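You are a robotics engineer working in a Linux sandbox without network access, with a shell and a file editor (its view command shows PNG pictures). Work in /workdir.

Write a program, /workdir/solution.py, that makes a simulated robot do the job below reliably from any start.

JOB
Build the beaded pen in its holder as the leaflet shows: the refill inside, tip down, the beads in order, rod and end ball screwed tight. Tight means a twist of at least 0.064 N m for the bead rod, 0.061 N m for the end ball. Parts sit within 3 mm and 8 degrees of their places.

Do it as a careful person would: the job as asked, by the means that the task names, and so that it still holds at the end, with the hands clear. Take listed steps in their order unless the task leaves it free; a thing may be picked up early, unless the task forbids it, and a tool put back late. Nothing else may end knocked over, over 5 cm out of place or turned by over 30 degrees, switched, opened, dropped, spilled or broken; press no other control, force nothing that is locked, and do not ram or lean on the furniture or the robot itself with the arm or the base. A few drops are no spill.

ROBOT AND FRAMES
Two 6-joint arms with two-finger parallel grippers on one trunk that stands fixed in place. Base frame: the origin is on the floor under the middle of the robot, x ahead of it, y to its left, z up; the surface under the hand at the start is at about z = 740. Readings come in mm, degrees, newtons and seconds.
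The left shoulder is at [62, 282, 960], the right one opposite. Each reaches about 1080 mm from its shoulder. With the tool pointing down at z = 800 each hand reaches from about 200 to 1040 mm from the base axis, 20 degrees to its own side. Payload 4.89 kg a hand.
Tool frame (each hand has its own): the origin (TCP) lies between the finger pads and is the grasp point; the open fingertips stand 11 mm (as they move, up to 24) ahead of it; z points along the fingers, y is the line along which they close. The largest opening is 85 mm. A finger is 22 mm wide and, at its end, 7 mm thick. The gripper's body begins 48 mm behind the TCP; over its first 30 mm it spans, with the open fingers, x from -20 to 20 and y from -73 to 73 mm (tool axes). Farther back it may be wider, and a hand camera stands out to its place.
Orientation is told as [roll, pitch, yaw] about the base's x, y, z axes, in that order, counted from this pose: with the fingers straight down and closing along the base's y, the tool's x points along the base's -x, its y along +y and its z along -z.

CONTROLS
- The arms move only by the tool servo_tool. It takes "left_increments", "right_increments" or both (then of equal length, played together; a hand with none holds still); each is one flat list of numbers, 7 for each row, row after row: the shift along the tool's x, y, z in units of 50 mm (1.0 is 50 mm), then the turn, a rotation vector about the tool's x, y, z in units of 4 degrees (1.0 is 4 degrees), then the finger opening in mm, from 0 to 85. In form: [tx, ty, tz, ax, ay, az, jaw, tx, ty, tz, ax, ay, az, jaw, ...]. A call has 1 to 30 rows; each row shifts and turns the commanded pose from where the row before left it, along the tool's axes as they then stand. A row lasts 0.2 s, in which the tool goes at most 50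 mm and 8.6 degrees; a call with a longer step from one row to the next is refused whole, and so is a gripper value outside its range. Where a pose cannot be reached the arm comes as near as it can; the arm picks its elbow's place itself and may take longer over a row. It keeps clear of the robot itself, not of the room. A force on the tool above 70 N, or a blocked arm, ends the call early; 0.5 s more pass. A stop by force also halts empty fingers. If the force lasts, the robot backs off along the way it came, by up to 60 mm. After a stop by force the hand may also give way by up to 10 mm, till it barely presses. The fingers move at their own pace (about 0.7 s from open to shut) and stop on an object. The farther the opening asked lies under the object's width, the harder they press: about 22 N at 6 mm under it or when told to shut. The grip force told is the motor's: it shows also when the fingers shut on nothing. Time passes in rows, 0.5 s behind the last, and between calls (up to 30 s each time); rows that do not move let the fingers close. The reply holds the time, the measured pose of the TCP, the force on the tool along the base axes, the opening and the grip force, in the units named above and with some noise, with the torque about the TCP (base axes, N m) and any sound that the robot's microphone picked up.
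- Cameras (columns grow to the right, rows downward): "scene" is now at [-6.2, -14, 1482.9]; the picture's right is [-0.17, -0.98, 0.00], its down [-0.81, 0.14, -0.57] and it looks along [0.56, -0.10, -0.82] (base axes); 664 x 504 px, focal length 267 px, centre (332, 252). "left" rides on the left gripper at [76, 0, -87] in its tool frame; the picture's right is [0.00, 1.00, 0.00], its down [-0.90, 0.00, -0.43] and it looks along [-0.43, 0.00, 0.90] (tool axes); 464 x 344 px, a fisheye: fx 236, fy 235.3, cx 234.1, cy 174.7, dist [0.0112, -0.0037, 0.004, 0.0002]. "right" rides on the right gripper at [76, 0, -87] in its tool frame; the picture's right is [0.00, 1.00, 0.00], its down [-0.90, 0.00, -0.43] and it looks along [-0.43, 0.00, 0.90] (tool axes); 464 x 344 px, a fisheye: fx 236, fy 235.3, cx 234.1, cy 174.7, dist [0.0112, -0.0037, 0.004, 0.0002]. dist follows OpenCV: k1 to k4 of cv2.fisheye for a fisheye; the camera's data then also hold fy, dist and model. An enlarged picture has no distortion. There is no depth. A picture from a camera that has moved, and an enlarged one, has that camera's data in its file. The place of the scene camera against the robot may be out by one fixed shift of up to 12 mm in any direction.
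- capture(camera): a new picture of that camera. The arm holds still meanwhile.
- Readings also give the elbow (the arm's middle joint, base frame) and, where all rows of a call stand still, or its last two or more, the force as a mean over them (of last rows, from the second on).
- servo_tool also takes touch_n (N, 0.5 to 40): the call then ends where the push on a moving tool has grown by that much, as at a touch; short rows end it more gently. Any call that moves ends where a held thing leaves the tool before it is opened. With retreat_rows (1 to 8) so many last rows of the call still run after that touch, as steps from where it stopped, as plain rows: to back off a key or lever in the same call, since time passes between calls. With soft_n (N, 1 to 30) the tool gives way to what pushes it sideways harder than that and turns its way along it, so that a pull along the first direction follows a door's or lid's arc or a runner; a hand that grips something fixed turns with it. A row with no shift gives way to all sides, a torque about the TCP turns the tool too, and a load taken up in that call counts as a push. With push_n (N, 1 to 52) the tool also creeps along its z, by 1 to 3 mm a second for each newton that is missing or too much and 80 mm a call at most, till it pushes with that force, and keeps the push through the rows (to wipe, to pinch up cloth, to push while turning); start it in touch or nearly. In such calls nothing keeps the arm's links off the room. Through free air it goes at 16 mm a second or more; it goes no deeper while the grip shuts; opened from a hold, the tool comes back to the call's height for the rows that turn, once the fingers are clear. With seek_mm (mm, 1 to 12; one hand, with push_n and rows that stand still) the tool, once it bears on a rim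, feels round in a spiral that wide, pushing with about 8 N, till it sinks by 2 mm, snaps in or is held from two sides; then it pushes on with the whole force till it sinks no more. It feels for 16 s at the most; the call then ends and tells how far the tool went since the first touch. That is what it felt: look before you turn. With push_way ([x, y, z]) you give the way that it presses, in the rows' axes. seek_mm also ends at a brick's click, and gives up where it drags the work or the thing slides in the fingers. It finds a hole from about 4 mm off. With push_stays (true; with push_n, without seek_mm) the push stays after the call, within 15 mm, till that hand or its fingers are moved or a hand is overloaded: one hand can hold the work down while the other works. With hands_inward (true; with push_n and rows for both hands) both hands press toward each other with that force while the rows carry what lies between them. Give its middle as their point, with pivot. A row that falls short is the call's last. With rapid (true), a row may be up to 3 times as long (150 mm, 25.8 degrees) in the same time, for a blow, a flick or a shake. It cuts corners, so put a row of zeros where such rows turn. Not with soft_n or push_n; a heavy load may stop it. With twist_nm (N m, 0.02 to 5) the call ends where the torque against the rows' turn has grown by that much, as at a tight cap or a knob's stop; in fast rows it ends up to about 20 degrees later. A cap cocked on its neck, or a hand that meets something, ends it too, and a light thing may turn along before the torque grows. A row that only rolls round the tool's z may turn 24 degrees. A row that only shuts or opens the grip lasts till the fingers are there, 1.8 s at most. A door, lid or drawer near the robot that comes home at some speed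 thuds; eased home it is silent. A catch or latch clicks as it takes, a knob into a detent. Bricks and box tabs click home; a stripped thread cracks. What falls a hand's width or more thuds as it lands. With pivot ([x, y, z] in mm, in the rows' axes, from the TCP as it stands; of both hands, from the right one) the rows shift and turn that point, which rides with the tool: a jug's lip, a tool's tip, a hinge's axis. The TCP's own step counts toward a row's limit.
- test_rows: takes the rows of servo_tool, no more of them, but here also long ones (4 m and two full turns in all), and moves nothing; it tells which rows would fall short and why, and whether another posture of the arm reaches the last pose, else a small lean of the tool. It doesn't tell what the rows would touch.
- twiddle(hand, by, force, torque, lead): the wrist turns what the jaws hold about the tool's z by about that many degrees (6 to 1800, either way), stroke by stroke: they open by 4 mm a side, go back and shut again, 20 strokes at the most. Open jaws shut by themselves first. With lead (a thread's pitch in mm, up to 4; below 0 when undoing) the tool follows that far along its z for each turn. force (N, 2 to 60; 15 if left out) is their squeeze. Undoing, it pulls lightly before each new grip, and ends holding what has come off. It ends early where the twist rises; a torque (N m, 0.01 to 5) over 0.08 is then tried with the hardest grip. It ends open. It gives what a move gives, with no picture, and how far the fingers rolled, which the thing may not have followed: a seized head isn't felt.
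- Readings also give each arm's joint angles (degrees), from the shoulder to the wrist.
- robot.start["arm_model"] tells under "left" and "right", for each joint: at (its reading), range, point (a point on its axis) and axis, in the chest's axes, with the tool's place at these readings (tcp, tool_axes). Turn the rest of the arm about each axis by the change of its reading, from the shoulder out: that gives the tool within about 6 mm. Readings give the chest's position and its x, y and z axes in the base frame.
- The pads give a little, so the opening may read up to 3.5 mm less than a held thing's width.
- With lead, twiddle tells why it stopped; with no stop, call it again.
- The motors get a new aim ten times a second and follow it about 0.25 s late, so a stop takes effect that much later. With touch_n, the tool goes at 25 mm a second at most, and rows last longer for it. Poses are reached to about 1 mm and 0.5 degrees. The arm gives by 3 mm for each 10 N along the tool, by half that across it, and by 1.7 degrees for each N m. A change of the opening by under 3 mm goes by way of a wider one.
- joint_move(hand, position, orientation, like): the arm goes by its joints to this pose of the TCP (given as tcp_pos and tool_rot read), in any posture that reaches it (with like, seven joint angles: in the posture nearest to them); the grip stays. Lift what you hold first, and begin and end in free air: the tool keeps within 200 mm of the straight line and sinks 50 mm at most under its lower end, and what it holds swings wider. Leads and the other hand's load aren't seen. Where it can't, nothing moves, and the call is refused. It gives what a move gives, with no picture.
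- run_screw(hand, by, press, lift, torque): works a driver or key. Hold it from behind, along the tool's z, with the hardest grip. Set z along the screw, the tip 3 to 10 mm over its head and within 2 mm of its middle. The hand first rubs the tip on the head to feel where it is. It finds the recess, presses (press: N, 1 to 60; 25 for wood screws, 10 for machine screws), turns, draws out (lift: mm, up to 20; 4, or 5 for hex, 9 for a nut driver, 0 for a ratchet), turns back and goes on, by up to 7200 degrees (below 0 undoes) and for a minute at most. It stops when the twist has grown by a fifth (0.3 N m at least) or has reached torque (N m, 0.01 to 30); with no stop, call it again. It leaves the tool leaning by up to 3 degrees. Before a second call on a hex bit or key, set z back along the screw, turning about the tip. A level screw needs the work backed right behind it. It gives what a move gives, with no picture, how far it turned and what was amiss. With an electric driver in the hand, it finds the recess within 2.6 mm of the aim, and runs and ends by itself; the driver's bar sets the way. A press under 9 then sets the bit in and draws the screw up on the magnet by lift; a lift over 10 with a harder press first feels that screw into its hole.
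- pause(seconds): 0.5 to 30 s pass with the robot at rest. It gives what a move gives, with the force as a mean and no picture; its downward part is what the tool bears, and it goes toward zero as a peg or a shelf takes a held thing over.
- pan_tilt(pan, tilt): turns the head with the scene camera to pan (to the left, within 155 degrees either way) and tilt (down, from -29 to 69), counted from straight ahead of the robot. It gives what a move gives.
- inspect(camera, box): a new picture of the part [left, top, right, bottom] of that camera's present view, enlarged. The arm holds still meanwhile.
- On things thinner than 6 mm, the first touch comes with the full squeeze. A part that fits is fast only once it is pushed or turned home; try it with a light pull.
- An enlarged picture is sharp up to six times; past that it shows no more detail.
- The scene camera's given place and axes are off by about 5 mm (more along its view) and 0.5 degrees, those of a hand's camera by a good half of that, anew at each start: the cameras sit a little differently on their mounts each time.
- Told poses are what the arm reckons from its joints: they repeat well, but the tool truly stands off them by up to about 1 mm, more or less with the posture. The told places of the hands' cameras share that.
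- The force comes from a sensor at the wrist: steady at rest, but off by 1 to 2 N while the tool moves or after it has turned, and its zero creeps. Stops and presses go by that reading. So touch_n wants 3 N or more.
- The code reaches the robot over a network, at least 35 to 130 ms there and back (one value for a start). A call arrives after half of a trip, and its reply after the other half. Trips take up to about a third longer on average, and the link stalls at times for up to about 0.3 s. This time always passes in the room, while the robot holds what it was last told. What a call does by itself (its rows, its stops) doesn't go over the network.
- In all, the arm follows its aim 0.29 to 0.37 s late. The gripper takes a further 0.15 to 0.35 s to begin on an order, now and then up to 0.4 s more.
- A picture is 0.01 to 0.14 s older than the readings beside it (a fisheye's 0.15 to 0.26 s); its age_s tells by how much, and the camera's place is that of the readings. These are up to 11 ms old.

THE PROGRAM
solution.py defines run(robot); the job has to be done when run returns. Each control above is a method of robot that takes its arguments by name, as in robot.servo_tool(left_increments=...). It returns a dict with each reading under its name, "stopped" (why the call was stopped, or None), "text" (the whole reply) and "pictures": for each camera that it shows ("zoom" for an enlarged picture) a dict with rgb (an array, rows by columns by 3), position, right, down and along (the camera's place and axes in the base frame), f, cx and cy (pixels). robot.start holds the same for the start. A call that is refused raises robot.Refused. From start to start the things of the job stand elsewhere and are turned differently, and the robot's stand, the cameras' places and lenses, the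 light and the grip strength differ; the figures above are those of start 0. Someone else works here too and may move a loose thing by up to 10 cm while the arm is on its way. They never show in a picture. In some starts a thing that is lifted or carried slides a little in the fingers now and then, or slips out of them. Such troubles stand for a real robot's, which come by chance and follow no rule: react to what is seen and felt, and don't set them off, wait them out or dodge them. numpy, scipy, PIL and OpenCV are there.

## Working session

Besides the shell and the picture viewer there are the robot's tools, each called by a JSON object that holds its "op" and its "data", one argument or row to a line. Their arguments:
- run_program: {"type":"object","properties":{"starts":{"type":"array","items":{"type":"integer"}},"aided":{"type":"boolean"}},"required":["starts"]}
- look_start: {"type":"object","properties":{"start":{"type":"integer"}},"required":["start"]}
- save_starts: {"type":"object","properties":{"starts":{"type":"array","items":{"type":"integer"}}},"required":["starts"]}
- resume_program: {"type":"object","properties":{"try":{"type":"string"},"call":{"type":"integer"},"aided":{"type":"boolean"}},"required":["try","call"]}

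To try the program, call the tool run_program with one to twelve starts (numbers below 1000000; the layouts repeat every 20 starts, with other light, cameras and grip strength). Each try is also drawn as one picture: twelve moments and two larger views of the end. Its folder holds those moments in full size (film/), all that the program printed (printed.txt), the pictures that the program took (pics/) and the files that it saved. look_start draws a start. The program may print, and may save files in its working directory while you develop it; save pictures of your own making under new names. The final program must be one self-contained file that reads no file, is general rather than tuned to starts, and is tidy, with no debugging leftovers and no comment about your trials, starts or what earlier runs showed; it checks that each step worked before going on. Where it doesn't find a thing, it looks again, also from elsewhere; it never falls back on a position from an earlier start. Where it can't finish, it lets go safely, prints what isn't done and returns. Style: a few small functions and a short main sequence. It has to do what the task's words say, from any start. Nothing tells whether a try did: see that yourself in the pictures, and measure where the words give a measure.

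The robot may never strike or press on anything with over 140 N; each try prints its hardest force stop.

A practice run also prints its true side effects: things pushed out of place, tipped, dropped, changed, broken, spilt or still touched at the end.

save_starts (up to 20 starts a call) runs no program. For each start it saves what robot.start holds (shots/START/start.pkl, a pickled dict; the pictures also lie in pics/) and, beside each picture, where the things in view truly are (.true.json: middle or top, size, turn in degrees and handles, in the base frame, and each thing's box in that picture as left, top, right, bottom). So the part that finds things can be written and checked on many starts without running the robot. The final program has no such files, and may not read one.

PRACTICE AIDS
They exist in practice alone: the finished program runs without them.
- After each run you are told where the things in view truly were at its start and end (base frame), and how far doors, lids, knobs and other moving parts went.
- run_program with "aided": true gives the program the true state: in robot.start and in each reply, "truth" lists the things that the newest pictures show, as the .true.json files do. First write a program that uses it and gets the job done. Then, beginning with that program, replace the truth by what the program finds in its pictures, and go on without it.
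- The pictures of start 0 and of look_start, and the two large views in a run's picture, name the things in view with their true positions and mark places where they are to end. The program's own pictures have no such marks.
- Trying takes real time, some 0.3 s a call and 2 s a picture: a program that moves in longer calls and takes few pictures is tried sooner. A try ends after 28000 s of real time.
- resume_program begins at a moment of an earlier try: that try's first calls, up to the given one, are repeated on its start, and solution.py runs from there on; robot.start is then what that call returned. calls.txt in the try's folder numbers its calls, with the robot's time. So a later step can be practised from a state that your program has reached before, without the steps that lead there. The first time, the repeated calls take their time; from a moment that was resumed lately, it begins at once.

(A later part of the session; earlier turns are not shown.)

View /workdir/pics/m.png

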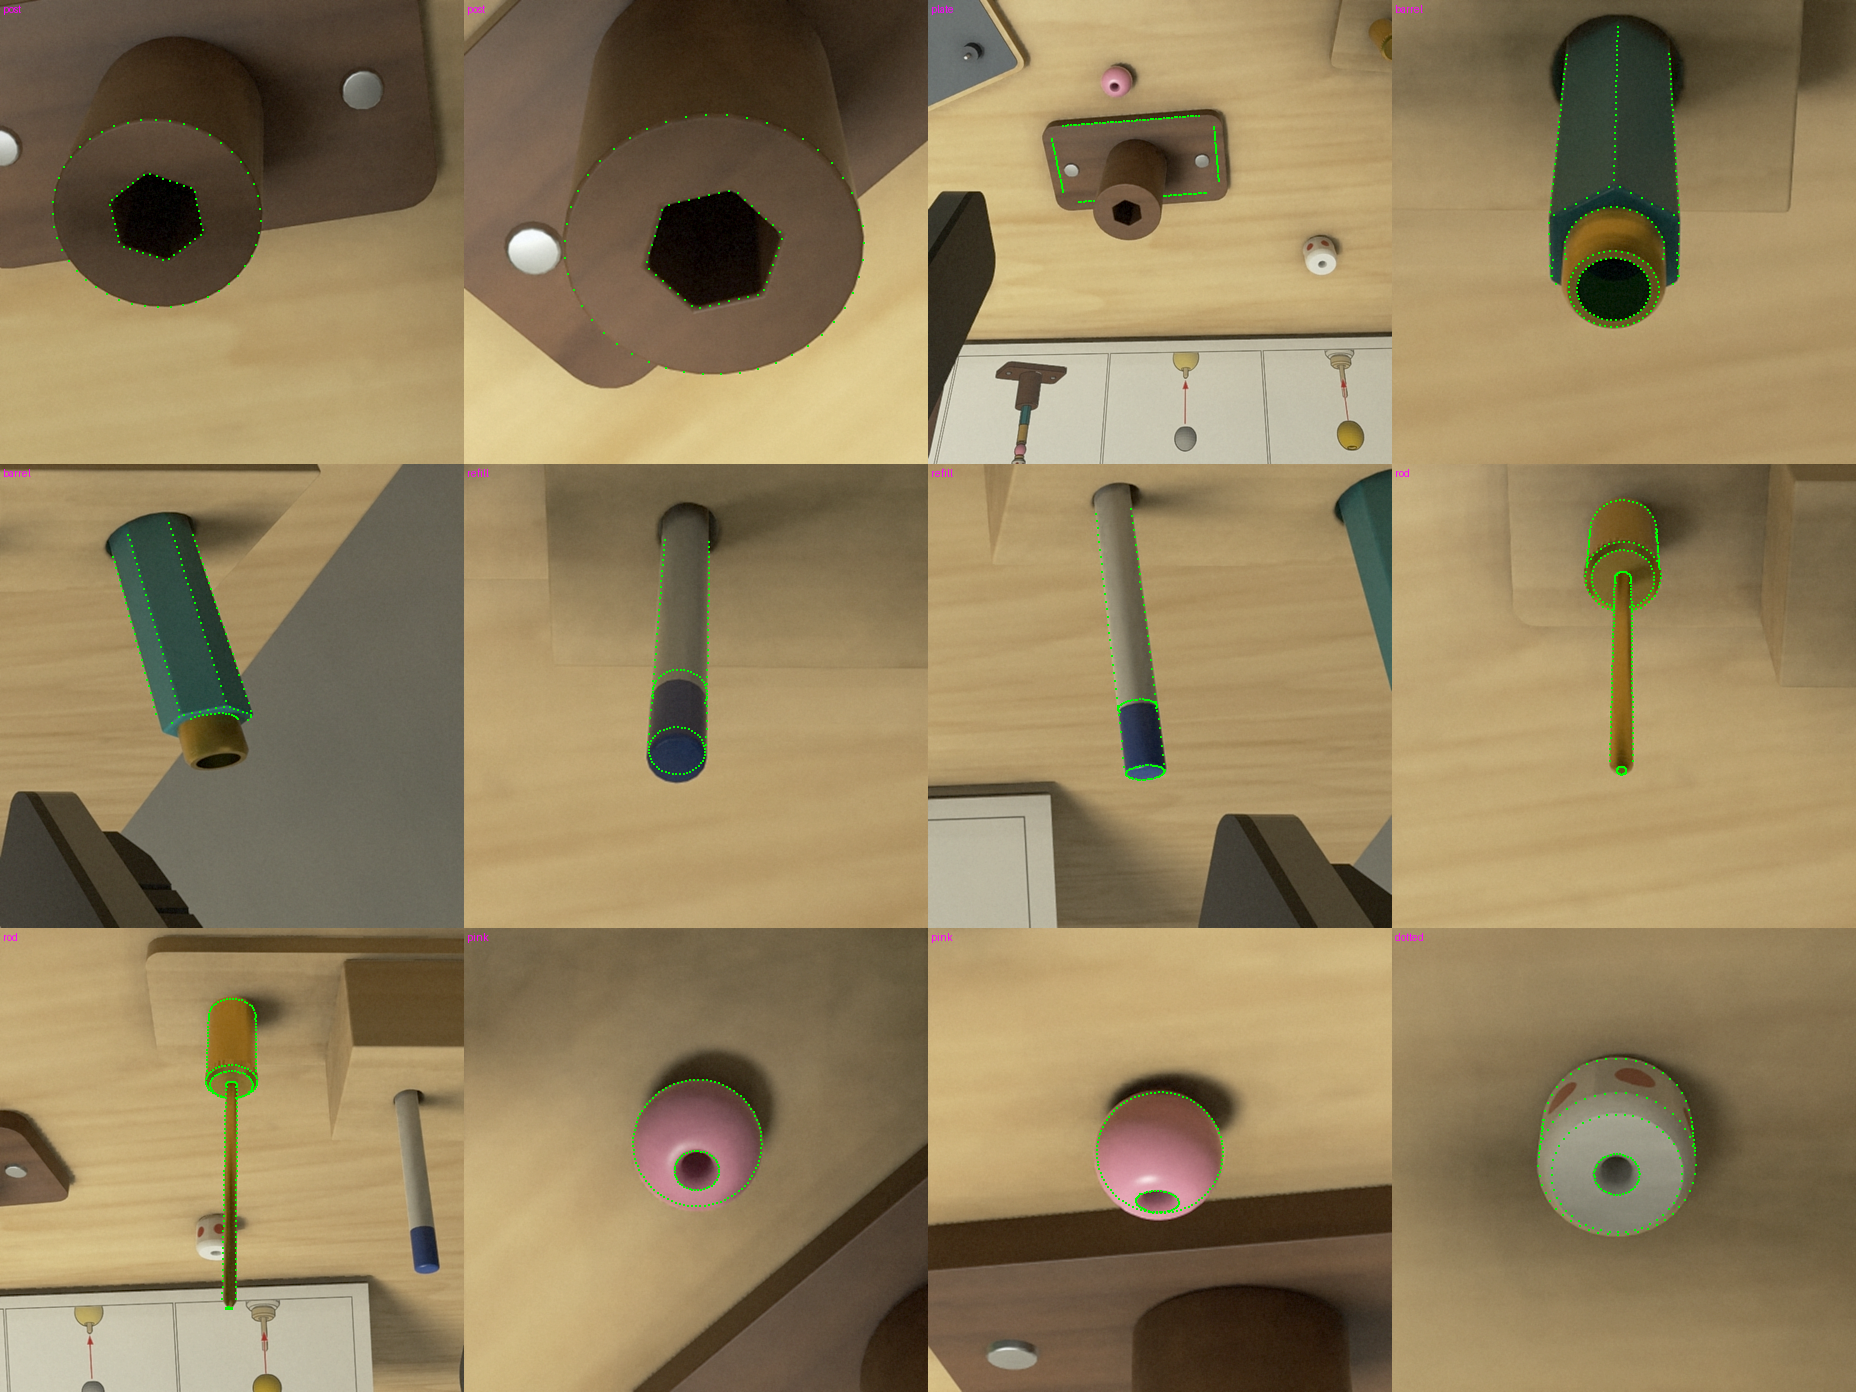

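```bash
cd /workdir; ls dev dev/src runs; cat dev/src/a_geom.py dev/src/b_shapes.py dev/src/c_view.py
```

```text
dev:
ana.py
cal1.py
col.py
e1.py
e2.py
e3.py
e4.py
e5.py
e6.py
e7.py
e8.py
lib0.py
mont.py
rect.py
src
t1.py
top.py
truth.py
vt.py

dev/src:
a_geom.py
b_shapes.py
c_view.py

runs:
002_start1
003_start0
004_start0
005_start1
005_start10
005_start11
005_start13
005_start15
005_start17
005_start19
005_start2
005_start3
005_start4
005_start6
005_start7
006_start0
007_start0
008_start0
009_start13
010_start10
010_start11
010_start13
010_start15
010_start17
010_start2
010_start4
010_start6
010_start7
010_start9
011_start0
"""Build the beaded pen in its holder with the right hand.

The head camera finds the parts by colour. The hand camera, calibrated on the holder, then fits
each part's outline on the table, in the fingers and on the pen. Units: mm, degrees, newtons.
"""
from dataclasses import dataclass

import cv2
import numpy as np
from scipy.optimize import least_squares
from scipy.spatial.transform import Rotation

TABLE = 740.0
UP = np.array([0.0, 0.0, 1.0])
FINGERTIP = 24.4                      # how far the nearly shut fingertips stand ahead of the TCP
RNG = np.random.default_rng(0)


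class Trouble(Exception):
    """A step did not work out."""


# ---------------------------------------------------------------- poses (4 x 4 matrices)

def pose(place=(0, 0, 0), turn=(0, 0, 0)):
    """A pose from a place and a rotation vector in degrees."""
    out = np.eye(4)
    out[:3, :3] = Rotation.from_rotvec(np.array(turn, float), degrees=True).as_matrix()
    out[:3, 3] = place
    return out


def turn_of(frame):
    return Rotation.from_matrix(frame[:3, :3]).as_rotvec(degrees=True)


def apply(frame, points):
    return np.asarray(points, float) @ frame[:3, :3].T + frame[:3, 3]


def unit(v):
    return v / (np.linalg.norm(v, axis=-1, keepdims=True) + 1e-12)


def heading(v):
    return np.degrees(np.arctan2(v[1], v[0]))


def angle(a, b):
    return np.degrees(np.arccos(np.clip(unit(a) @ unit(b), -1, 1)))


def swing(a, b):
    """The shortest rotation that takes direction a to direction b."""
    axis = np.cross(a, b)
    return pose(turn=(unit(axis) if np.linalg.norm(axis) > 1e-9 else np.array([1.0, 0, 0])) * angle(a, b))


def aim(yaw, pitch=0.0):
    """The tool's orientation: fingers down, then pitched so that the camera rises."""
    return pose(turn=(0, 0, yaw)) @ pose(turn=(0, 180, 0)) @ pose(turn=(0, pitch, 0))


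def pin(frame, own, place):
    """The frame shifted so that its own point lies at the place."""
    return pose(np.asarray(place, float) - apply(frame, own)) @ frame


def raised(frame, height):
    return pose(UP * height) @ frame


# ---------------------------------------------------------------- the parts' shapes

@dataclass
class Shape:
    """A round or six-sided thing, with z along its axis from its foot."""
    body: list               # (z, radius) of the solid, for what it hides
    rings: list = ()         # (z, radius) of circular edges
    tubes: list = ()         # (z0, z1, radius)
    balls: list = ()         # (z, radius, half height)
    lines: list = ()         # (start, end) of straight edges
    middle: float = 0.0      # the height about which a fit turns it

    def edges(self, eye):
        """The outline as seen from the eye: points, tangents and whether they turn with it."""
        around = np.linspace(0, 2 * np.pi, 49)[:, None]
        across = unit(np.cross(UP, eye + [1e-6, 0, 0]))
        curves = [(r * np.c_[np.cos(around), np.sin(around), 0 * around] + z * UP, 1) for z, r in self.rings]
        curves += [(np.linspace(a, b, 3 + int(np.linalg.norm(np.subtract(a, b)) / 1.5)), 1) for a, b in self.lines]
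        for z0, z1, r in self.tubes:
            lean = min(r / np.hypot(*eye[:2]), 1.0)
            for side in (-1, 1):
                foot = r * (side * np.sqrt(1 - lean ** 2) * across + lean * np.cross(across, UP))
                curves.append((foot + np.linspace(z0, z1, 4 + int((z1 - z0) / 1.5))[:, None] * UP, 1))
        for z, r, h in self.balls:
            seen = (eye - z * UP) / [r, r, h]
            k = 1 / (seen @ seen)
            rim = np.cos(around) * across + np.sin(around) * np.cross(unit(seen), across)
            for half_step in (0, 1):
                rim = unit(rim + half_step * np.roll(rim[:-1], -1, 0)[np.r_[:48, 0]])
                curves.append(((seen * k + np.sqrt(1 - k) * rim) * [r, r, h] + z * UP, 0))
        return (np.vstack([(c[1:] + c[:-1]) / 2 for c, _ in curves]),
                np.vstack([unit(np.diff(c, axis=0)) for c, _ in curves]),
                np.concatenate([np.full(len(c) - 1, rigid, bool) for c, rigid in curves]))

    def hides(self, points):
        z, r = np.array(self.body, float).T
        return np.hypot(points[..., 0], points[..., 1]) < np.interp(points[..., 2], z, r, 0, 0) - 0.25


def hexagon(z, flat):
    corners = [apply(pose(UP * z, UP * a), (flat * 1.1547, 0, 0)) for a in range(30, 391, 60)]
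    return list(zip(corners, corners[1:]))


def oval(z, r, h):
    return [(z - h * np.cos(a), r * np.sin(a)) for a in np.linspace(0, np.pi, 15)]


def stack(*placed):
    """One shape from (shape, height) pairs on one axis."""
    zs = np.arange(0, 130, 0.25)
    radii = [np.interp(zs - up, *np.array(s.body, float).T, 0, 0) for s, up in placed]
    return Shape(list(zip(zs, np.max(radii, 0))),
                 [(z + up, r) for s, up in placed for z, r in s.rings],
                 [(a + up, b + up, r) for s, up in placed for a, b, r in s.tubes],
                 [(z + up, r, h) for s, up in placed for z, r, h in s.balls],
                 [(a + UP * up, b + UP * up) for s, up in placed for a, b in s.lines])


POST = Shape([(8, 17), (53.7, 17)], rings=[(53.7, 16.75)], lines=hexagon(53.7, 6.9), middle=53.7)
PLATE = Shape([(0, 17), (54, 17)], middle=8, lines=[
    ((-38, 25, 8), (38, 25, 8)), ((-38, -25, 8), (38, -25, 8)),
    ((45, -18, 8), (45, 18, 8)), ((-45, -18, 8), (-45, 18, 8))])
BARREL = Shape([(0, 2.5), (10, 6.5), (71.4, 6.5), (71.5, 5), (78.4, 5)],
               rings=[(78.5, 3.5), (78.5, 4.3), (71.5, 5)], middle=60,
               lines=hexagon(71.3, 6.45) + hexagon(10, 6.45)
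               + [(a, a + 61 * UP) for a, _ in hexagon(10, 6.42)])
REFILL = Shape([(0, 0.8), (7.9, 1.6), (8, 2.8), (77.4, 2.8)], rings=[(8, 2.8), (67, 2.8), (77.4, 2.7)],
               tubes=[(8, 77, 2.8), (0.5, 5, 1.0)], middle=66)
ROD = Shape([(0, 6.75), (24, 6.9), (24.9, 5.7), (25, 1.5), (86.5, 1.5), (88, 0.6)],
            rings=[(0, 6.75), (25, 5.7), (24, 6.9), (25, 1.5), (88, 0.6)],
            tubes=[(0, 21, 6.75), (26, 86.5, 1.5)], middle=25)
ROUND = Shape(oval(7.1, 8, 7.5), rings=[(0, 2.7), (14.2, 2.7)], balls=[(7.1, 8, 7.5)], middle=7.1)
DOTTED = Shape([(0, 7.8), (2.5, 9.5), (13.5, 9.5), (15.9, 7.8)],
               rings=[(16, 7.8), (16, 2.7), (0, 7.8), (0, 2.7), (2.5, 9.5), (13.5, 9.5)],
               tubes=[(2.5, 13.5, 9.5)], middle=8)
SPACER = Shape([(0, 5.5), (1, 6.6), (5, 6.6), (5.9, 5.5)],
               rings=[(6, 5.5), (6, 2.7), (0, 5.5), (0, 2.7), (1, 6.6), (5, 6.6)], middle=3)
BALL = Shape(oval(5.4, 6.5, 6.5), rings=[(0, 2.7)], balls=[(5.4, 6.5, 6.5)], middle=5.4)


# ---------------------------------------------------------------- pictures and outline fits

class View:
    """An enlarged picture with its camera; tool and jaw say where the fingers were."""

    def __init__(self, picture, fix=np.eye(4), tool=None, jaw=85.0):
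        self.told = pose(picture["position"])
        self.told[:3, :3] = np.column_stack([picture[k] for k in ("right", "down", "along")])
        self.camera, self.tool, self.jaw = self.told @ fix, tool, jaw
        self.rgb = np.asarray(picture["rgb"], np.float32)
        self.f, self.centre = picture["f"], np.array([picture["cx"], picture["cy"]]) - 0.5
        self.fields = {}

    @property
    def eye(self):
        return self.camera[:3, 3]

    def pixels(self, points):
        seen = (points - self.eye) @ self.camera[:3, :3]
        return self.centre + self.f * seen[..., :2] / np.maximum(seen[..., 2:], 1)

    def sample(self, image, points):
        """The image's values where a 2-D array of points shows; 0 outside the picture."""
        return cv2.remap(image, self.pixels(points).astype(np.float32), None, cv2.INTER_LINEAR)

    def shows(self, points):
        """Which of the points lie in the picture and not behind a finger."""
        uv = self.pixels(points)
        shown = ((uv > 3) & (uv < np.array(self.rgb.shape[1::-1]) - 4)).all(-1)
        if self.tool is not None:
            way = apply(np.linalg.inv(self.tool), sight_lines(points, self.eye, np.arange(0.5, 150, 3)))
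            finger = (abs(way[..., 0]) < 12) & (way[..., 2] < FINGERTIP + 0.5)
            shown &= ~(finger & (abs(way[..., 1]) > self.jaw / 2 - 0.2)).any(-1)
        return shown

    def edge_field(self, blur):
        """The picture's thinned edges as (cos, sin) of twice their direction, blurred."""
        if 0 not in self.fields:
            smooth = cv2.GaussianBlur(self.rgb, (0, 0), 1.5)
            gy, gx = np.gradient(smooth, axis=(0, 1))
            field = np.dstack([(gx * gx - gy * gy).sum(2), 2 * (gx * gy).sum(2)])
            power = np.linalg.norm(field, axis=2)
            half = np.arctan2(field[..., 1], field[..., 0]) / 2
            grid = np.dstack(np.mgrid[:power.shape[0], :power.shape[1]][::-1]).astype(np.float32)
            step = np.dstack([np.cos(half), np.sin(half)])
            crest = np.all([power >= cv2.remap(power, grid + s * step, None, cv2.INTER_LINEAR) for s in (-1, 1)], 0)
            floor = 1.0 + 8 * np.median(power)
            self.fields[0] = field * (crest * abs(step).max(2) ** 0 / (power + floor))[..., None]
        if blur not in self.fields:
            self.fields[blur] = cv2.GaussianBlur(self.fields[0], (0, 0), blur) * np.float32(2.5 * blur)
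        return self.fields[blur]


def sight_lines(points, eye, steps):
    return points[:, None] + unit(eye - points)[:, None] * steps[:, None]


def outline(view, shape, frame, floor=-np.inf):
    """The visible outline of a shape: points, their doubled normals in the picture, rigidity."""
    eye = apply(np.linalg.inv(frame), view.eye)
    own, tangents, rigid = shape.edges(eye)
    points = apply(frame, own)
    keep = ~shape.hides(sight_lines(own, eye, np.geomspace(0.3, 90, 45))).any(1)
    keep &= view.shows(points) & (points[:, 2] > floor)
    du, dv = unit(view.pixels(points + 0.1 * tangents @ frame[:3, :3].T) - view.pixels(points)).T
    return points[keep], np.c_[dv * dv - du * du, -2 * du * dv][keep], rigid[keep]


def climb(score, reach, count, rounds):
    """The best six numbers within the reach, by a random search that breeds its best."""
    tries = np.vstack([np.zeros(6), RNG.uniform(-1, 1, (count, 6)) * reach])
    for n in range(rounds):
        best = tries[np.argsort(-score(tries))[:40]]
        a, b, c = best[RNG.integers(40, size=(3, 300))]
        young = a + 0.6 * (b - c) + RNG.normal(size=a.shape) * reach * 0.15 * 0.7 ** n
        tries = np.vstack([best, young.clip(-reach, reach)])
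    return tries[0]


def locate(views, shape, guess, reach, axes=np.eye(4), floor=-np.inf):
    """Fit a shape's outline to the views; returns its pose and the share of the outline found.

    reach bounds the shifts (mm) and turns (degrees) from the guess, along the given axes.
    """
    reach, axes = np.array(reach, float), axes[:3, :3]
    frame, total, match = guess, np.zeros(6), 0.0
    for blur, span, count in ((4.0, reach, 4000), (2.0, np.minimum(reach, [1.5] * 3 + [5] * 3), 600),
                              (1.2, np.minimum(reach, [0.4] * 3 + [2] * 3), 300)):
        pivot = apply(frame, UP * shape.middle)
        seen = [(view, *outline(view, shape, frame, floor)) for view in views]
        seen = [s for s in seen if len(s[1])]
        size = sum(len(s[1]) for s in seen)
        if size < 15:
            return guess, 0.0

        def found(steps):
            turns = Rotation.from_rotvec(steps[:, 3:] @ axes.T, degrees=True).as_matrix()
            rows = []
            for view, points, normals, rigid in seen:
                moved = np.where(rigid[:, None], (points - pivot) @ turns.transpose(0, 2, 1) + pivot, points)
                field = view.sample(view.edge_field(blur), moved + (steps[:, :3] @ axes.T)[:, None])
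                rows.append((field * normals).sum(2).clip(-0.2, 1.0))
            return np.hstack(rows)

        def score(steps):
            return found(steps).mean(1) - 0.02 * (((total + steps) / (reach + 1e-9)) ** 2).sum(1)

        step = climb(score, span, count, 12)
        total += step
        match = (found(step[None]) > 0.3).mean()
        frame = pose(pivot + axes @ step[:3], axes @ step[3:]) @ pose(-pivot) @ frame
    return frame, match
```

```bash
cd /workdir; cat dev/lib0.py dev/e8.py dev/vt.py dev/t1.py dev/ana.py dev/truth.py dev/mont.py dev/top.py dev/cal1.py
```

```text
import numpy as np, cv2, pickle, time
from scipy.spatial.transform import Rotation as Rot
DOWN=np.diag([-1.,1.,-1.])
CAM_T=np.array([76.,0,-87])
def rot_of(rpy): return Rot.from_euler('xyz',rpy,degrees=True).as_matrix()@DOWN
def down(yaw): return rot_of([0,0,yaw])
def project(pic,P):
    d=np.asarray(P,float)-pic['position']
    x,y,z=d@pic['right'],d@pic['down'],d@pic['along']
    if 'dist' in pic:
        r=np.hypot(x,y)+1e-9; th=np.arctan2(r,z); k=pic['dist']
        td=th*(1+k[0]*th**2+k[1]*th**4+k[2]*th**6+k[3]*th**8)
        return np.stack([pic['cx']+pic['f']*td*x/r,pic['cy']+pic['fy']*td*y/r],-1)
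    return np.stack([pic['cx']+pic['f']*x/z,pic['cy']+pic['f']*y/z],-1)
class Arm:
    def __init__(s,robot,side):
        s.r=robot; s.side=side; s.last=robot.start; s.jaw=85.
        s.sync()
        s.pic0=robot.start['pictures'].get(side) if 'pictures' in robot.start else None
        if s.pic0 is None: s.pic0=robot.capture(camera=side)['pictures'][side]
        s.camp=s.R.T@(s.pic0['position']-s.p); s.camR=s.R.T@np.array([s.pic0[k] for k in('right','down','along')]).T
    def sync(s):
        s.p=np.array(s.last[s.side+'_tcp_pos'],float); s.R=rot_of(s.last[s.side+'_tool_rot'])
    def meas(s): return np.array(s.last[s.side+'_tcp_pos'],float), rot_of(s.last[s.side+'_tool_rot'])
    def rows(s,p,R,jaw,step=45,astep=8):
        rv=Rot.from_matrix(s.R.T@R).as_rotvec()
        n=int(max(1,np.ceil(np.linalg.norm(p-s.p)/step),np.ceil(np.degrees(np.linalg.norm(rv))/astep)))
        out=[]
        for i in range(n):
            Ri=s.R@Rot.from_rotvec(rv*i/n).as_matrix()
            out.append(list(Ri.T@(p-s.p)/n/50)+list(np.degrees(rv)/n/4)+[jaw])
        return out
    def move(s,p=None,R=None,jaw=None,step=45,astep=8,wait=0,**kw):
        p=s.p if p is None else np.array(p,float); R=s.R if R is None else R
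        if jaw is not None: s.jaw=float(jaw)
        rows=s.rows(p,R,s.jaw,step,astep)+[[0]*6+[s.jaw]]*wait
        for i in range(0,len(rows),30):
            s.last=s.r.servo_tool(**{s.side+'_increments':[float(v) for r in rows[i:i+30] for v in r]},**kw)
            if s.last['stopped']: s.sync(); return s.last
        s.p,s.R=p,R
        return s.last
    def cam(s):
        p,R=s.meas(); A=R@s.camR
        return dict(s.pic0,position=p+R@s.camp,right=A[:,0],down=A[:,1],along=A[:,2])
    def zoom(s,P,half=40):
        u,v=project(s.cam(),P)
        u=np.clip(u,half,464-half); v=np.clip(v,half,344-half)
        r=s.r.inspect(camera=s.side,box=[int(u-half),int(v-half),int(u+half),int(v+half)])
        return r['pictures']['zoom']
    def show(s,tag=''):
        l=s.last;k=s.side
        print(tag,'t',l.get('time_s'),'cmd',np.round(s.p,1),'pos',l[k+'_tcp_pos'],l[k+'_tool_rot'],'F',l[k+'_force'],'T',l[k+'_ft_torque'],'w',l[k+'_gripper_width'],l[k+'_finger_force'],'stop',l['stopped'])
def tr(r,n): print([(t['centre'],t['tilt'],t['foot_top_z'],t['yaw']) for t in r.get('truth',[]) if n in t['name']])
def extra(r): print('   >>',[l for l in r['text'].split('\n') if not l.startswith(('left','right','chest','head'))])
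def run(robot):
    R=Arm(robot,'right'); R.jaw=0
    H=np.array([600.1,6.07,793.7])
    for i in range(3):
        R.last=robot.twiddle(hand='right',by=1800,force=20,torque=.1,lead=.8); R.sync(); R.show('tw'); extra(R.last)
        tr(robot.capture(camera='right'),'rod')
        if 'twist' in R.last['text'] or R.last['stopped']: break
    R.zoom(H+[0,0,45],45)
    R.move(jaw=30); R.move([H[0],H[1],950],down(45),wait=1); R.zoom(H+[0,0,110],38)
    for name,P,yaw,zt,seat,w in [('pink',(567.2,-33,747),45,767,844.5+7,16),('spacer',(557,-190,757),-26,777,859+3,13),('dotted',(579,131,748),45,768,865+8,19),('spacer',(664,-185,757),-26,777,881+3,13),('yellow',(742,-17,747),45,767,887+7,16),('ball',(600,-210,759.3),-26,779,907,13)]:
        R.move([P[0],P[1],950],down(yaw),jaw=w+12); R.move([P[0],P[1],zt+30]); R.zoom(P,38);R.move([P[0],P[1],zt],touch_n=5); R.move(jaw=0,wait=1); R.show(name)
        R.move([P[0],P[1],950]); R.move([H[0],H[1],950],down(45)); d=zt-P[2]
        R.move([H[0],H[1],908+12+d],wait=1); R.zoom(H+[0,0,118],38)
        R.move([H[0],H[1],(seat+d+6) if name!='ball' else 920],touch_n=4); R.show(' down')
        if name=='ball': break
        R.move(jaw=w+12,wait=1); R.move([H[0],H[1],950]); tr(robot.capture(camera='right'),name)
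    R.zoom(H+[0,0,112],38)
    for i in range(3):
        R.last=robot.twiddle(hand='right',by=1800,force=20,torque=.1,lead=.5); R.sync(); R.show('tw'); extra(R.last)
        tr(robot.capture(camera='right'),'ball')
        if 'twist' in R.last['text'] or R.last['stopped']: break
    R.move(jaw=40); R.move([H[0],H[1],960]);R.move([H[0]-30,H[1]-30,950],down(45)@Rot.from_euler('y',-35,degrees=True).as_matrix(),jaw=85);R.zoom(H+[0,0,80],90)
import sys,glob,json,time
sys.path.insert(0,'/workdir')
exec(''.join(open(f).read() for f in sorted(glob.glob('/workdir/dev/src/*.py'))))
from dev.ana import load
from PIL import Image,ImageDraw
def overlay(view,shape,frame,floor=-np.inf,text='',guess=None,size=464):
    im=Image.fromarray((255*(view.rgb/255)**.75).astype(np.uint8));D=ImageDraw.Draw(im)
    for fr,c in ((guess,(0,90,255)),(frame,(0,255,0))):
        if fr is None: continue
        for u,v in view.pixels(outline(view,shape,fr,floor)[0]): D.rectangle([u,v,u+(c[1]>200),v+(c[1]>200)],fill=c)
    D.text((3,3),text,fill=(255,0,255)); return im.resize((size,size*im.size[1]//im.size[0]))
def sheet(ims,cols=4,out='/workdir/pics/m.png'):
    w,h=ims[0].size;W=Image.new('RGB',(w*min(cols,len(ims)),h*((len(ims)+cols-1)//cols)))
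    for i,im in enumerate(ims): W.paste(im,((i%cols)*w,(i//cols)*h))
    W.save(out)
from dev.vt import *
CAMT=pose((76,0,-87));CAMT[:3,:3]=np.array([[0,-.9018,-.4321],[1,0,0],[0,-.4321,.9018]])
FIX=pose(CAMT[:3,:3].T@[-2.207,.189,-.43],np.degrees([.00283,.00251,-.00733]))
def V(f,jaw=85):
    p=load('runs/'+f+'_zoom'); v=View(p,FIX); v.tool=v.told@np.linalg.inv(CAMT); v.jaw=jaw; return v
r7='007_start0/pics/';r4='004_start0/pics/';r11='011_start0/pics/';r8='008_start0/pics/';r6='006_start0/pics/'
S=[3,3,2,0,0,0];H=[3,1,4,0,12,0]
cases=[('post',[V(r4+'020'),V(r6+'005')],POST,pose((599,5,740)),[3,3,2,0,0,30],None,-1),
('plate',[V(r4+'003')],PLATE,pose((600,6,740),(0,0,-30)),[1,1,0,0,0,90],None,-1),
('barrel',[V(r4+'012'),V(r7+'010')],BARREL,pose((404,131,746)),[3,3,2,1,1,30],None,777),
('refill',[V(r4+'014'),V(r7+'009')],REFILL,pose((431,94,746)),[3,3,2,3,3,0],None,777),
('rod',[V(r4+'017'),V(r7+'006')],ROD,pose((459,55,746)),[3,3,2,1,1,0],None,-1),
('pink',[V(r4+'029'),V(r7+'022')],ROUND,pose((566,-32,740)),[3,3,2,10,10,0],None,-1),
('dotted',[V(r4+'034'),V(r7+'028')],DOTTED,pose((578,132,740)),S,None,-1),
('spacer',[V(r4+'025'),V(r7+'015')],SPACER,pose((556,-191,754)),S,None,-1),
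('ball',[V(r4+'024'),V(r7+'016')],BALL,pose((601,-211,754)),S,None,-1),
('barrel h',[V(r6+'049',12.9),V(r6+'050',12.9)],BARREL,pose((405,130,816),(0,0,5)),H,1,-1),
('refill h',[V(r6+'070',5.6),V(r6+'071',5.6)],REFILL,pose((432.4,93.2,816)),H,1,-1),
('spacer h',[V(r11+'154',13.2)],SPACER,pose((600.2,6,917)),H,1,-1),
('dotted h',[V(r11+'168',18.5)],DOTTED,pose((600.2,6,912)),H,1,-1)]
ims=[]
for n,vs,sh,g,re,ax,fl in cases:
    t=time.time();f,m=locate(vs,sh,g,re,vs[0].tool if ax else np.eye(4),fl);print(n,f[:3,3].round(2),turn_of(f).round(1),round(m,2),round(time.time()-t,1))
    ims+=[overlay(v,sh,f,fl,n) for v in vs]
sheet(ims[:12]);sheet(ims[12:],out='pics/m2.png')
import json,numpy as np,cv2,glob,sys
sys.path.insert(0,'/workdir/dev')
def load(f):
    f=f.replace('.png','').replace('.json','')
    d=json.load(open(f+'.json'))
    for k in ('position','right','down','along','dist'):
        if k in d: d[k]=np.array(d[k],float)
    d['rgb']=cv2.imread(f+'.png')[:,:,::-1].copy()
    return d
def ray(p,u,v):
    d=p['along']+p['right']*(u-p['cx'])/p['f']+p['down']*(v-p['cy'])/p['f']
    return d/np.linalg.norm(d)
def onz(p,u,v,z):
    d=ray(p,u,v); return p['position']+d*(z-p['position'][2])/d[2]
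def tri(obs):
    A=np.zeros((3,3));b=np.zeros(3)
    for p,u,v in obs:
        d=ray(p,u,v);M=np.eye(3)-np.outer(d,d);A+=M;b+=M@p['position']
    return np.linalg.solve(A,b)
import json,numpy as np
EXTRA={2:[('yellow bead',[813,-66,747])],10:[('bead board',[647,-26,749]),('pen parts rack',[431,72,758])],13:[('beaded pen leaflet',[771,-252,873]),('pen parts rack',[466,-79,758])]}
YAW={(10,'bead board'):-45,(10,'pen parts rack'):-22,(13,'beaded pen leaflet'):-81,(13,'pen parts rack'):-61}
def truth(s):
    s%=20;T={}
    for c in ['scene','left','right']:
        for t in json.load(open(f'/workdir/shots/{s}/pics/000_{c}.true.json'))['things']: T[(t['name'],tuple(t['centre']))]=t
    L=list(T.values())+[dict(name=n,centre=c,yaw=YAW.get((s,n),0)) for n,c in EXTRA.get(s,[])]
    b=[t for t in L if t['name']=='bead board'][0];a=np.radians(b['yaw']);R=np.array([[np.cos(a),-np.sin(a)],[np.sin(a),np.cos(a)]])
    for n,o,z in [('gold spacer',(-47,-49.5),757),('gold spacer',(47,0),757),('end ball',(0,-49.5),760)]:
        c=np.r_[b['centre'][:2]+R@o,z]
        if not any(t['name']==n and np.linalg.norm(c-t['centre'])<8 for t in L): L.append(dict(name=n,centre=list(c.round())))
    return L
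import sys,glob
from PIL import Image, ImageDraw
def mont(fs,out='/workdir/pics/m.png',cols=4,size=464):
    n=len(fs); rows=(n+cols-1)//cols
    W=Image.new('RGB',(min(cols,n)*size,rows*size))
    for i,f in enumerate(fs):
        im=Image.open(f).convert('RGB'); s=size/max(im.size); im=im.resize((int(im.size[0]*s),int(im.size[1]*s)),Image.LANCZOS)
        ImageDraw.Draw(im).text((3,3),'/'.join(f.split('/')[-3::2]),fill=(255,0,255))
        W.paste(im,((i%cols)*size,(i//cols)*size))
    W.save(out)
if __name__=='__main__':
    mont(sys.argv[3:],cols=int(sys.argv[1]),size=int(sys.argv[2]))
from dev.ana import *
from dev.lib0 import project
from PIL import Image
def ortho(pics,c,half=300,s=1.2):
    a=np.arange(-half,half,s); X,Y=np.meshgrid(a,a,indexing='ij'); P=np.stack([c[0]-X,c[1]-Y,0*X+745],-1)
    out=np.zeros(X.shape+(3,),np.uint8)
    for p in pics:
        uv=project(p,P).astype(np.float32); h,w=p['rgb'].shape[:2]
        m=(uv[...,0]>0)&(uv[...,1]>0)&(uv[...,0]<w-1)&(uv[...,1]<h-1)
        out[m]=cv2.remap(p['rgb'],uv[...,0],uv[...,1],cv2.INTER_LINEAR)[m]
    return out
if __name__=='__main__':
    W=Image.new('RGB',(2000,1000))
    for i,s in enumerate([2,4,7,9,10,13,15,17]):
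        fs=sorted(glob.glob(f'runs/010_start{s}/pics/*zoom.png'))[:4]; pics=[load(f) for f in fs]
        p=pics[0]; c=p['position']+p['along']*(740-p['position'][2])/p['along'][2]
        W.paste(Image.fromarray(ortho(pics,c+[170,60,0],400,1.6)),((i%4)*500,(i//4)*500))
    W.save('pics/m.png')
import pickle,numpy as np,cv2,sys
from scipy.optimize import least_squares
from scipy.ndimage import map_coordinates
from scipy.spatial.transform import Rotation as Rot
log=pickle.load(open(sys.argv[1],'rb'))
def proj(pic,Rt,c,P):
    pos=pic['position']+Rt@c[:3]; A=np.array([pic['right'],pic['down'],pic['along']]).T@Rot.from_rotvec(c[3:6]/100).as_matrix()
    d=(P-pos)@A
    return np.stack([pic['cx']+pic['f']*d[:,0]/d[:,2],pic['cy']+pic['f']*d[:,1]/d[:,2]],1)
def model(x):
    H=x[:3];a=np.linspace(0,2*np.pi,60,endpoint=False)
    P=[H+x[4]*np.c_[np.cos(a),np.sin(a),0*a]];T=[np.c_[-np.sin(a),np.cos(a),0*a]]
    for k in range(6):
        b=x[3]+k*np.pi/3;n=np.array([np.cos(b),np.sin(b),0]);t=np.array([-n[1],n[0],0])
        s=np.linspace(-2.5,2.5,10)[:,None];P.append(H+x[5]*n+s*t);T.append(t+0*s)
    return np.vstack(P),np.vstack(T)
# init from dark blob
cs=[]
for pic,(p,R) in log:
    g=cv2.GaussianBlur(pic['rgb'].astype(np.float32).sum(2),(0,0),2)
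    n,lab,st,ce=cv2.connectedComponentsWithStats((g<32).astype(np.uint8))
    i=1+np.argmin([np.hypot(*(ce[j]-232))+(1e3 if st[j,4]<1000 else 0) for j in range(1,n)]); cs.append(ce[i])
def r0(x): return np.concatenate([proj(pic,R,x[3:],x[None,:3])[0]-c for (pic,(p,R)),c in zip(log,cs)]+[x[3:]*.1])
s=least_squares(r0,np.r_[596,4,794,np.zeros(6)],loss='soft_l1');print(s.x.round(2),np.abs(s.fun).max())
best=None
def edges(x,rng):
    P,T=model(x);E=[]
    for pic,(p,R) in log:
        a=proj(pic,R,x[6:],P);b=proj(pic,R,x[6:],P+T*.1);t=b-a;t/=np.linalg.norm(t,axis=1)[:,None];n=np.c_[-t[:,1],t[:,0]]
        im=cv2.GaussianBlur(pic['rgb'].astype(np.float32),(0,0),1)
        s=np.arange(-rng,rng+.01,.25);q=a[:,None]+n[:,None]*s[None,:,None]
        v=np.stack([map_coordinates(im[...,k],[q[...,1],q[...,0]],order=1,mode='nearest') for k in range(3)],-1)
        g=np.linalg.norm(v[:,8:]-v[:,:-8],axis=2);j=g.argmax(1)
        E.append((a+n*s[4:-4][j][:,None],n,g.max(1)))
    return E
for a0 in np.radians(np.arange(0,60,10)):
    x=np.r_[s.x[:3],a0,16,6.8,s.x[3:]];sc=np.mean([e[2][60:].mean() for e in edges(x,4)])
    if best is None or sc>best[0]: best=(sc,x)
x=best[1]
for rng in (12,8,4,3):
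    E=edges(x,rng)
    def res(x):
        P,T=model(x);return np.concatenate([((proj(pic,R,x[6:],P)-e[0])*e[1]).sum(1) for (pic,(p,R)),e in zip(log,E)])
    s=least_squares(res,x,loss='cauchy');x=s.x;print(rng,x.round(3),np.degrees(x[3]),np.median(np.abs(s.fun)))
# per-view residual shift
for (pic,(p,R)),e in zip(log,E):
    def res(d):
        P,T=model(x);return ((proj(pic,R,x[6:],P+np.r_[d,0])-e[0])*e[1]).sum(1)
    s=least_squares(res,[0,0],loss='cauchy');print(s.x.round(2),np.median(np.abs(s.fun)).round(2),pic['f'],pic['age_s'])
```

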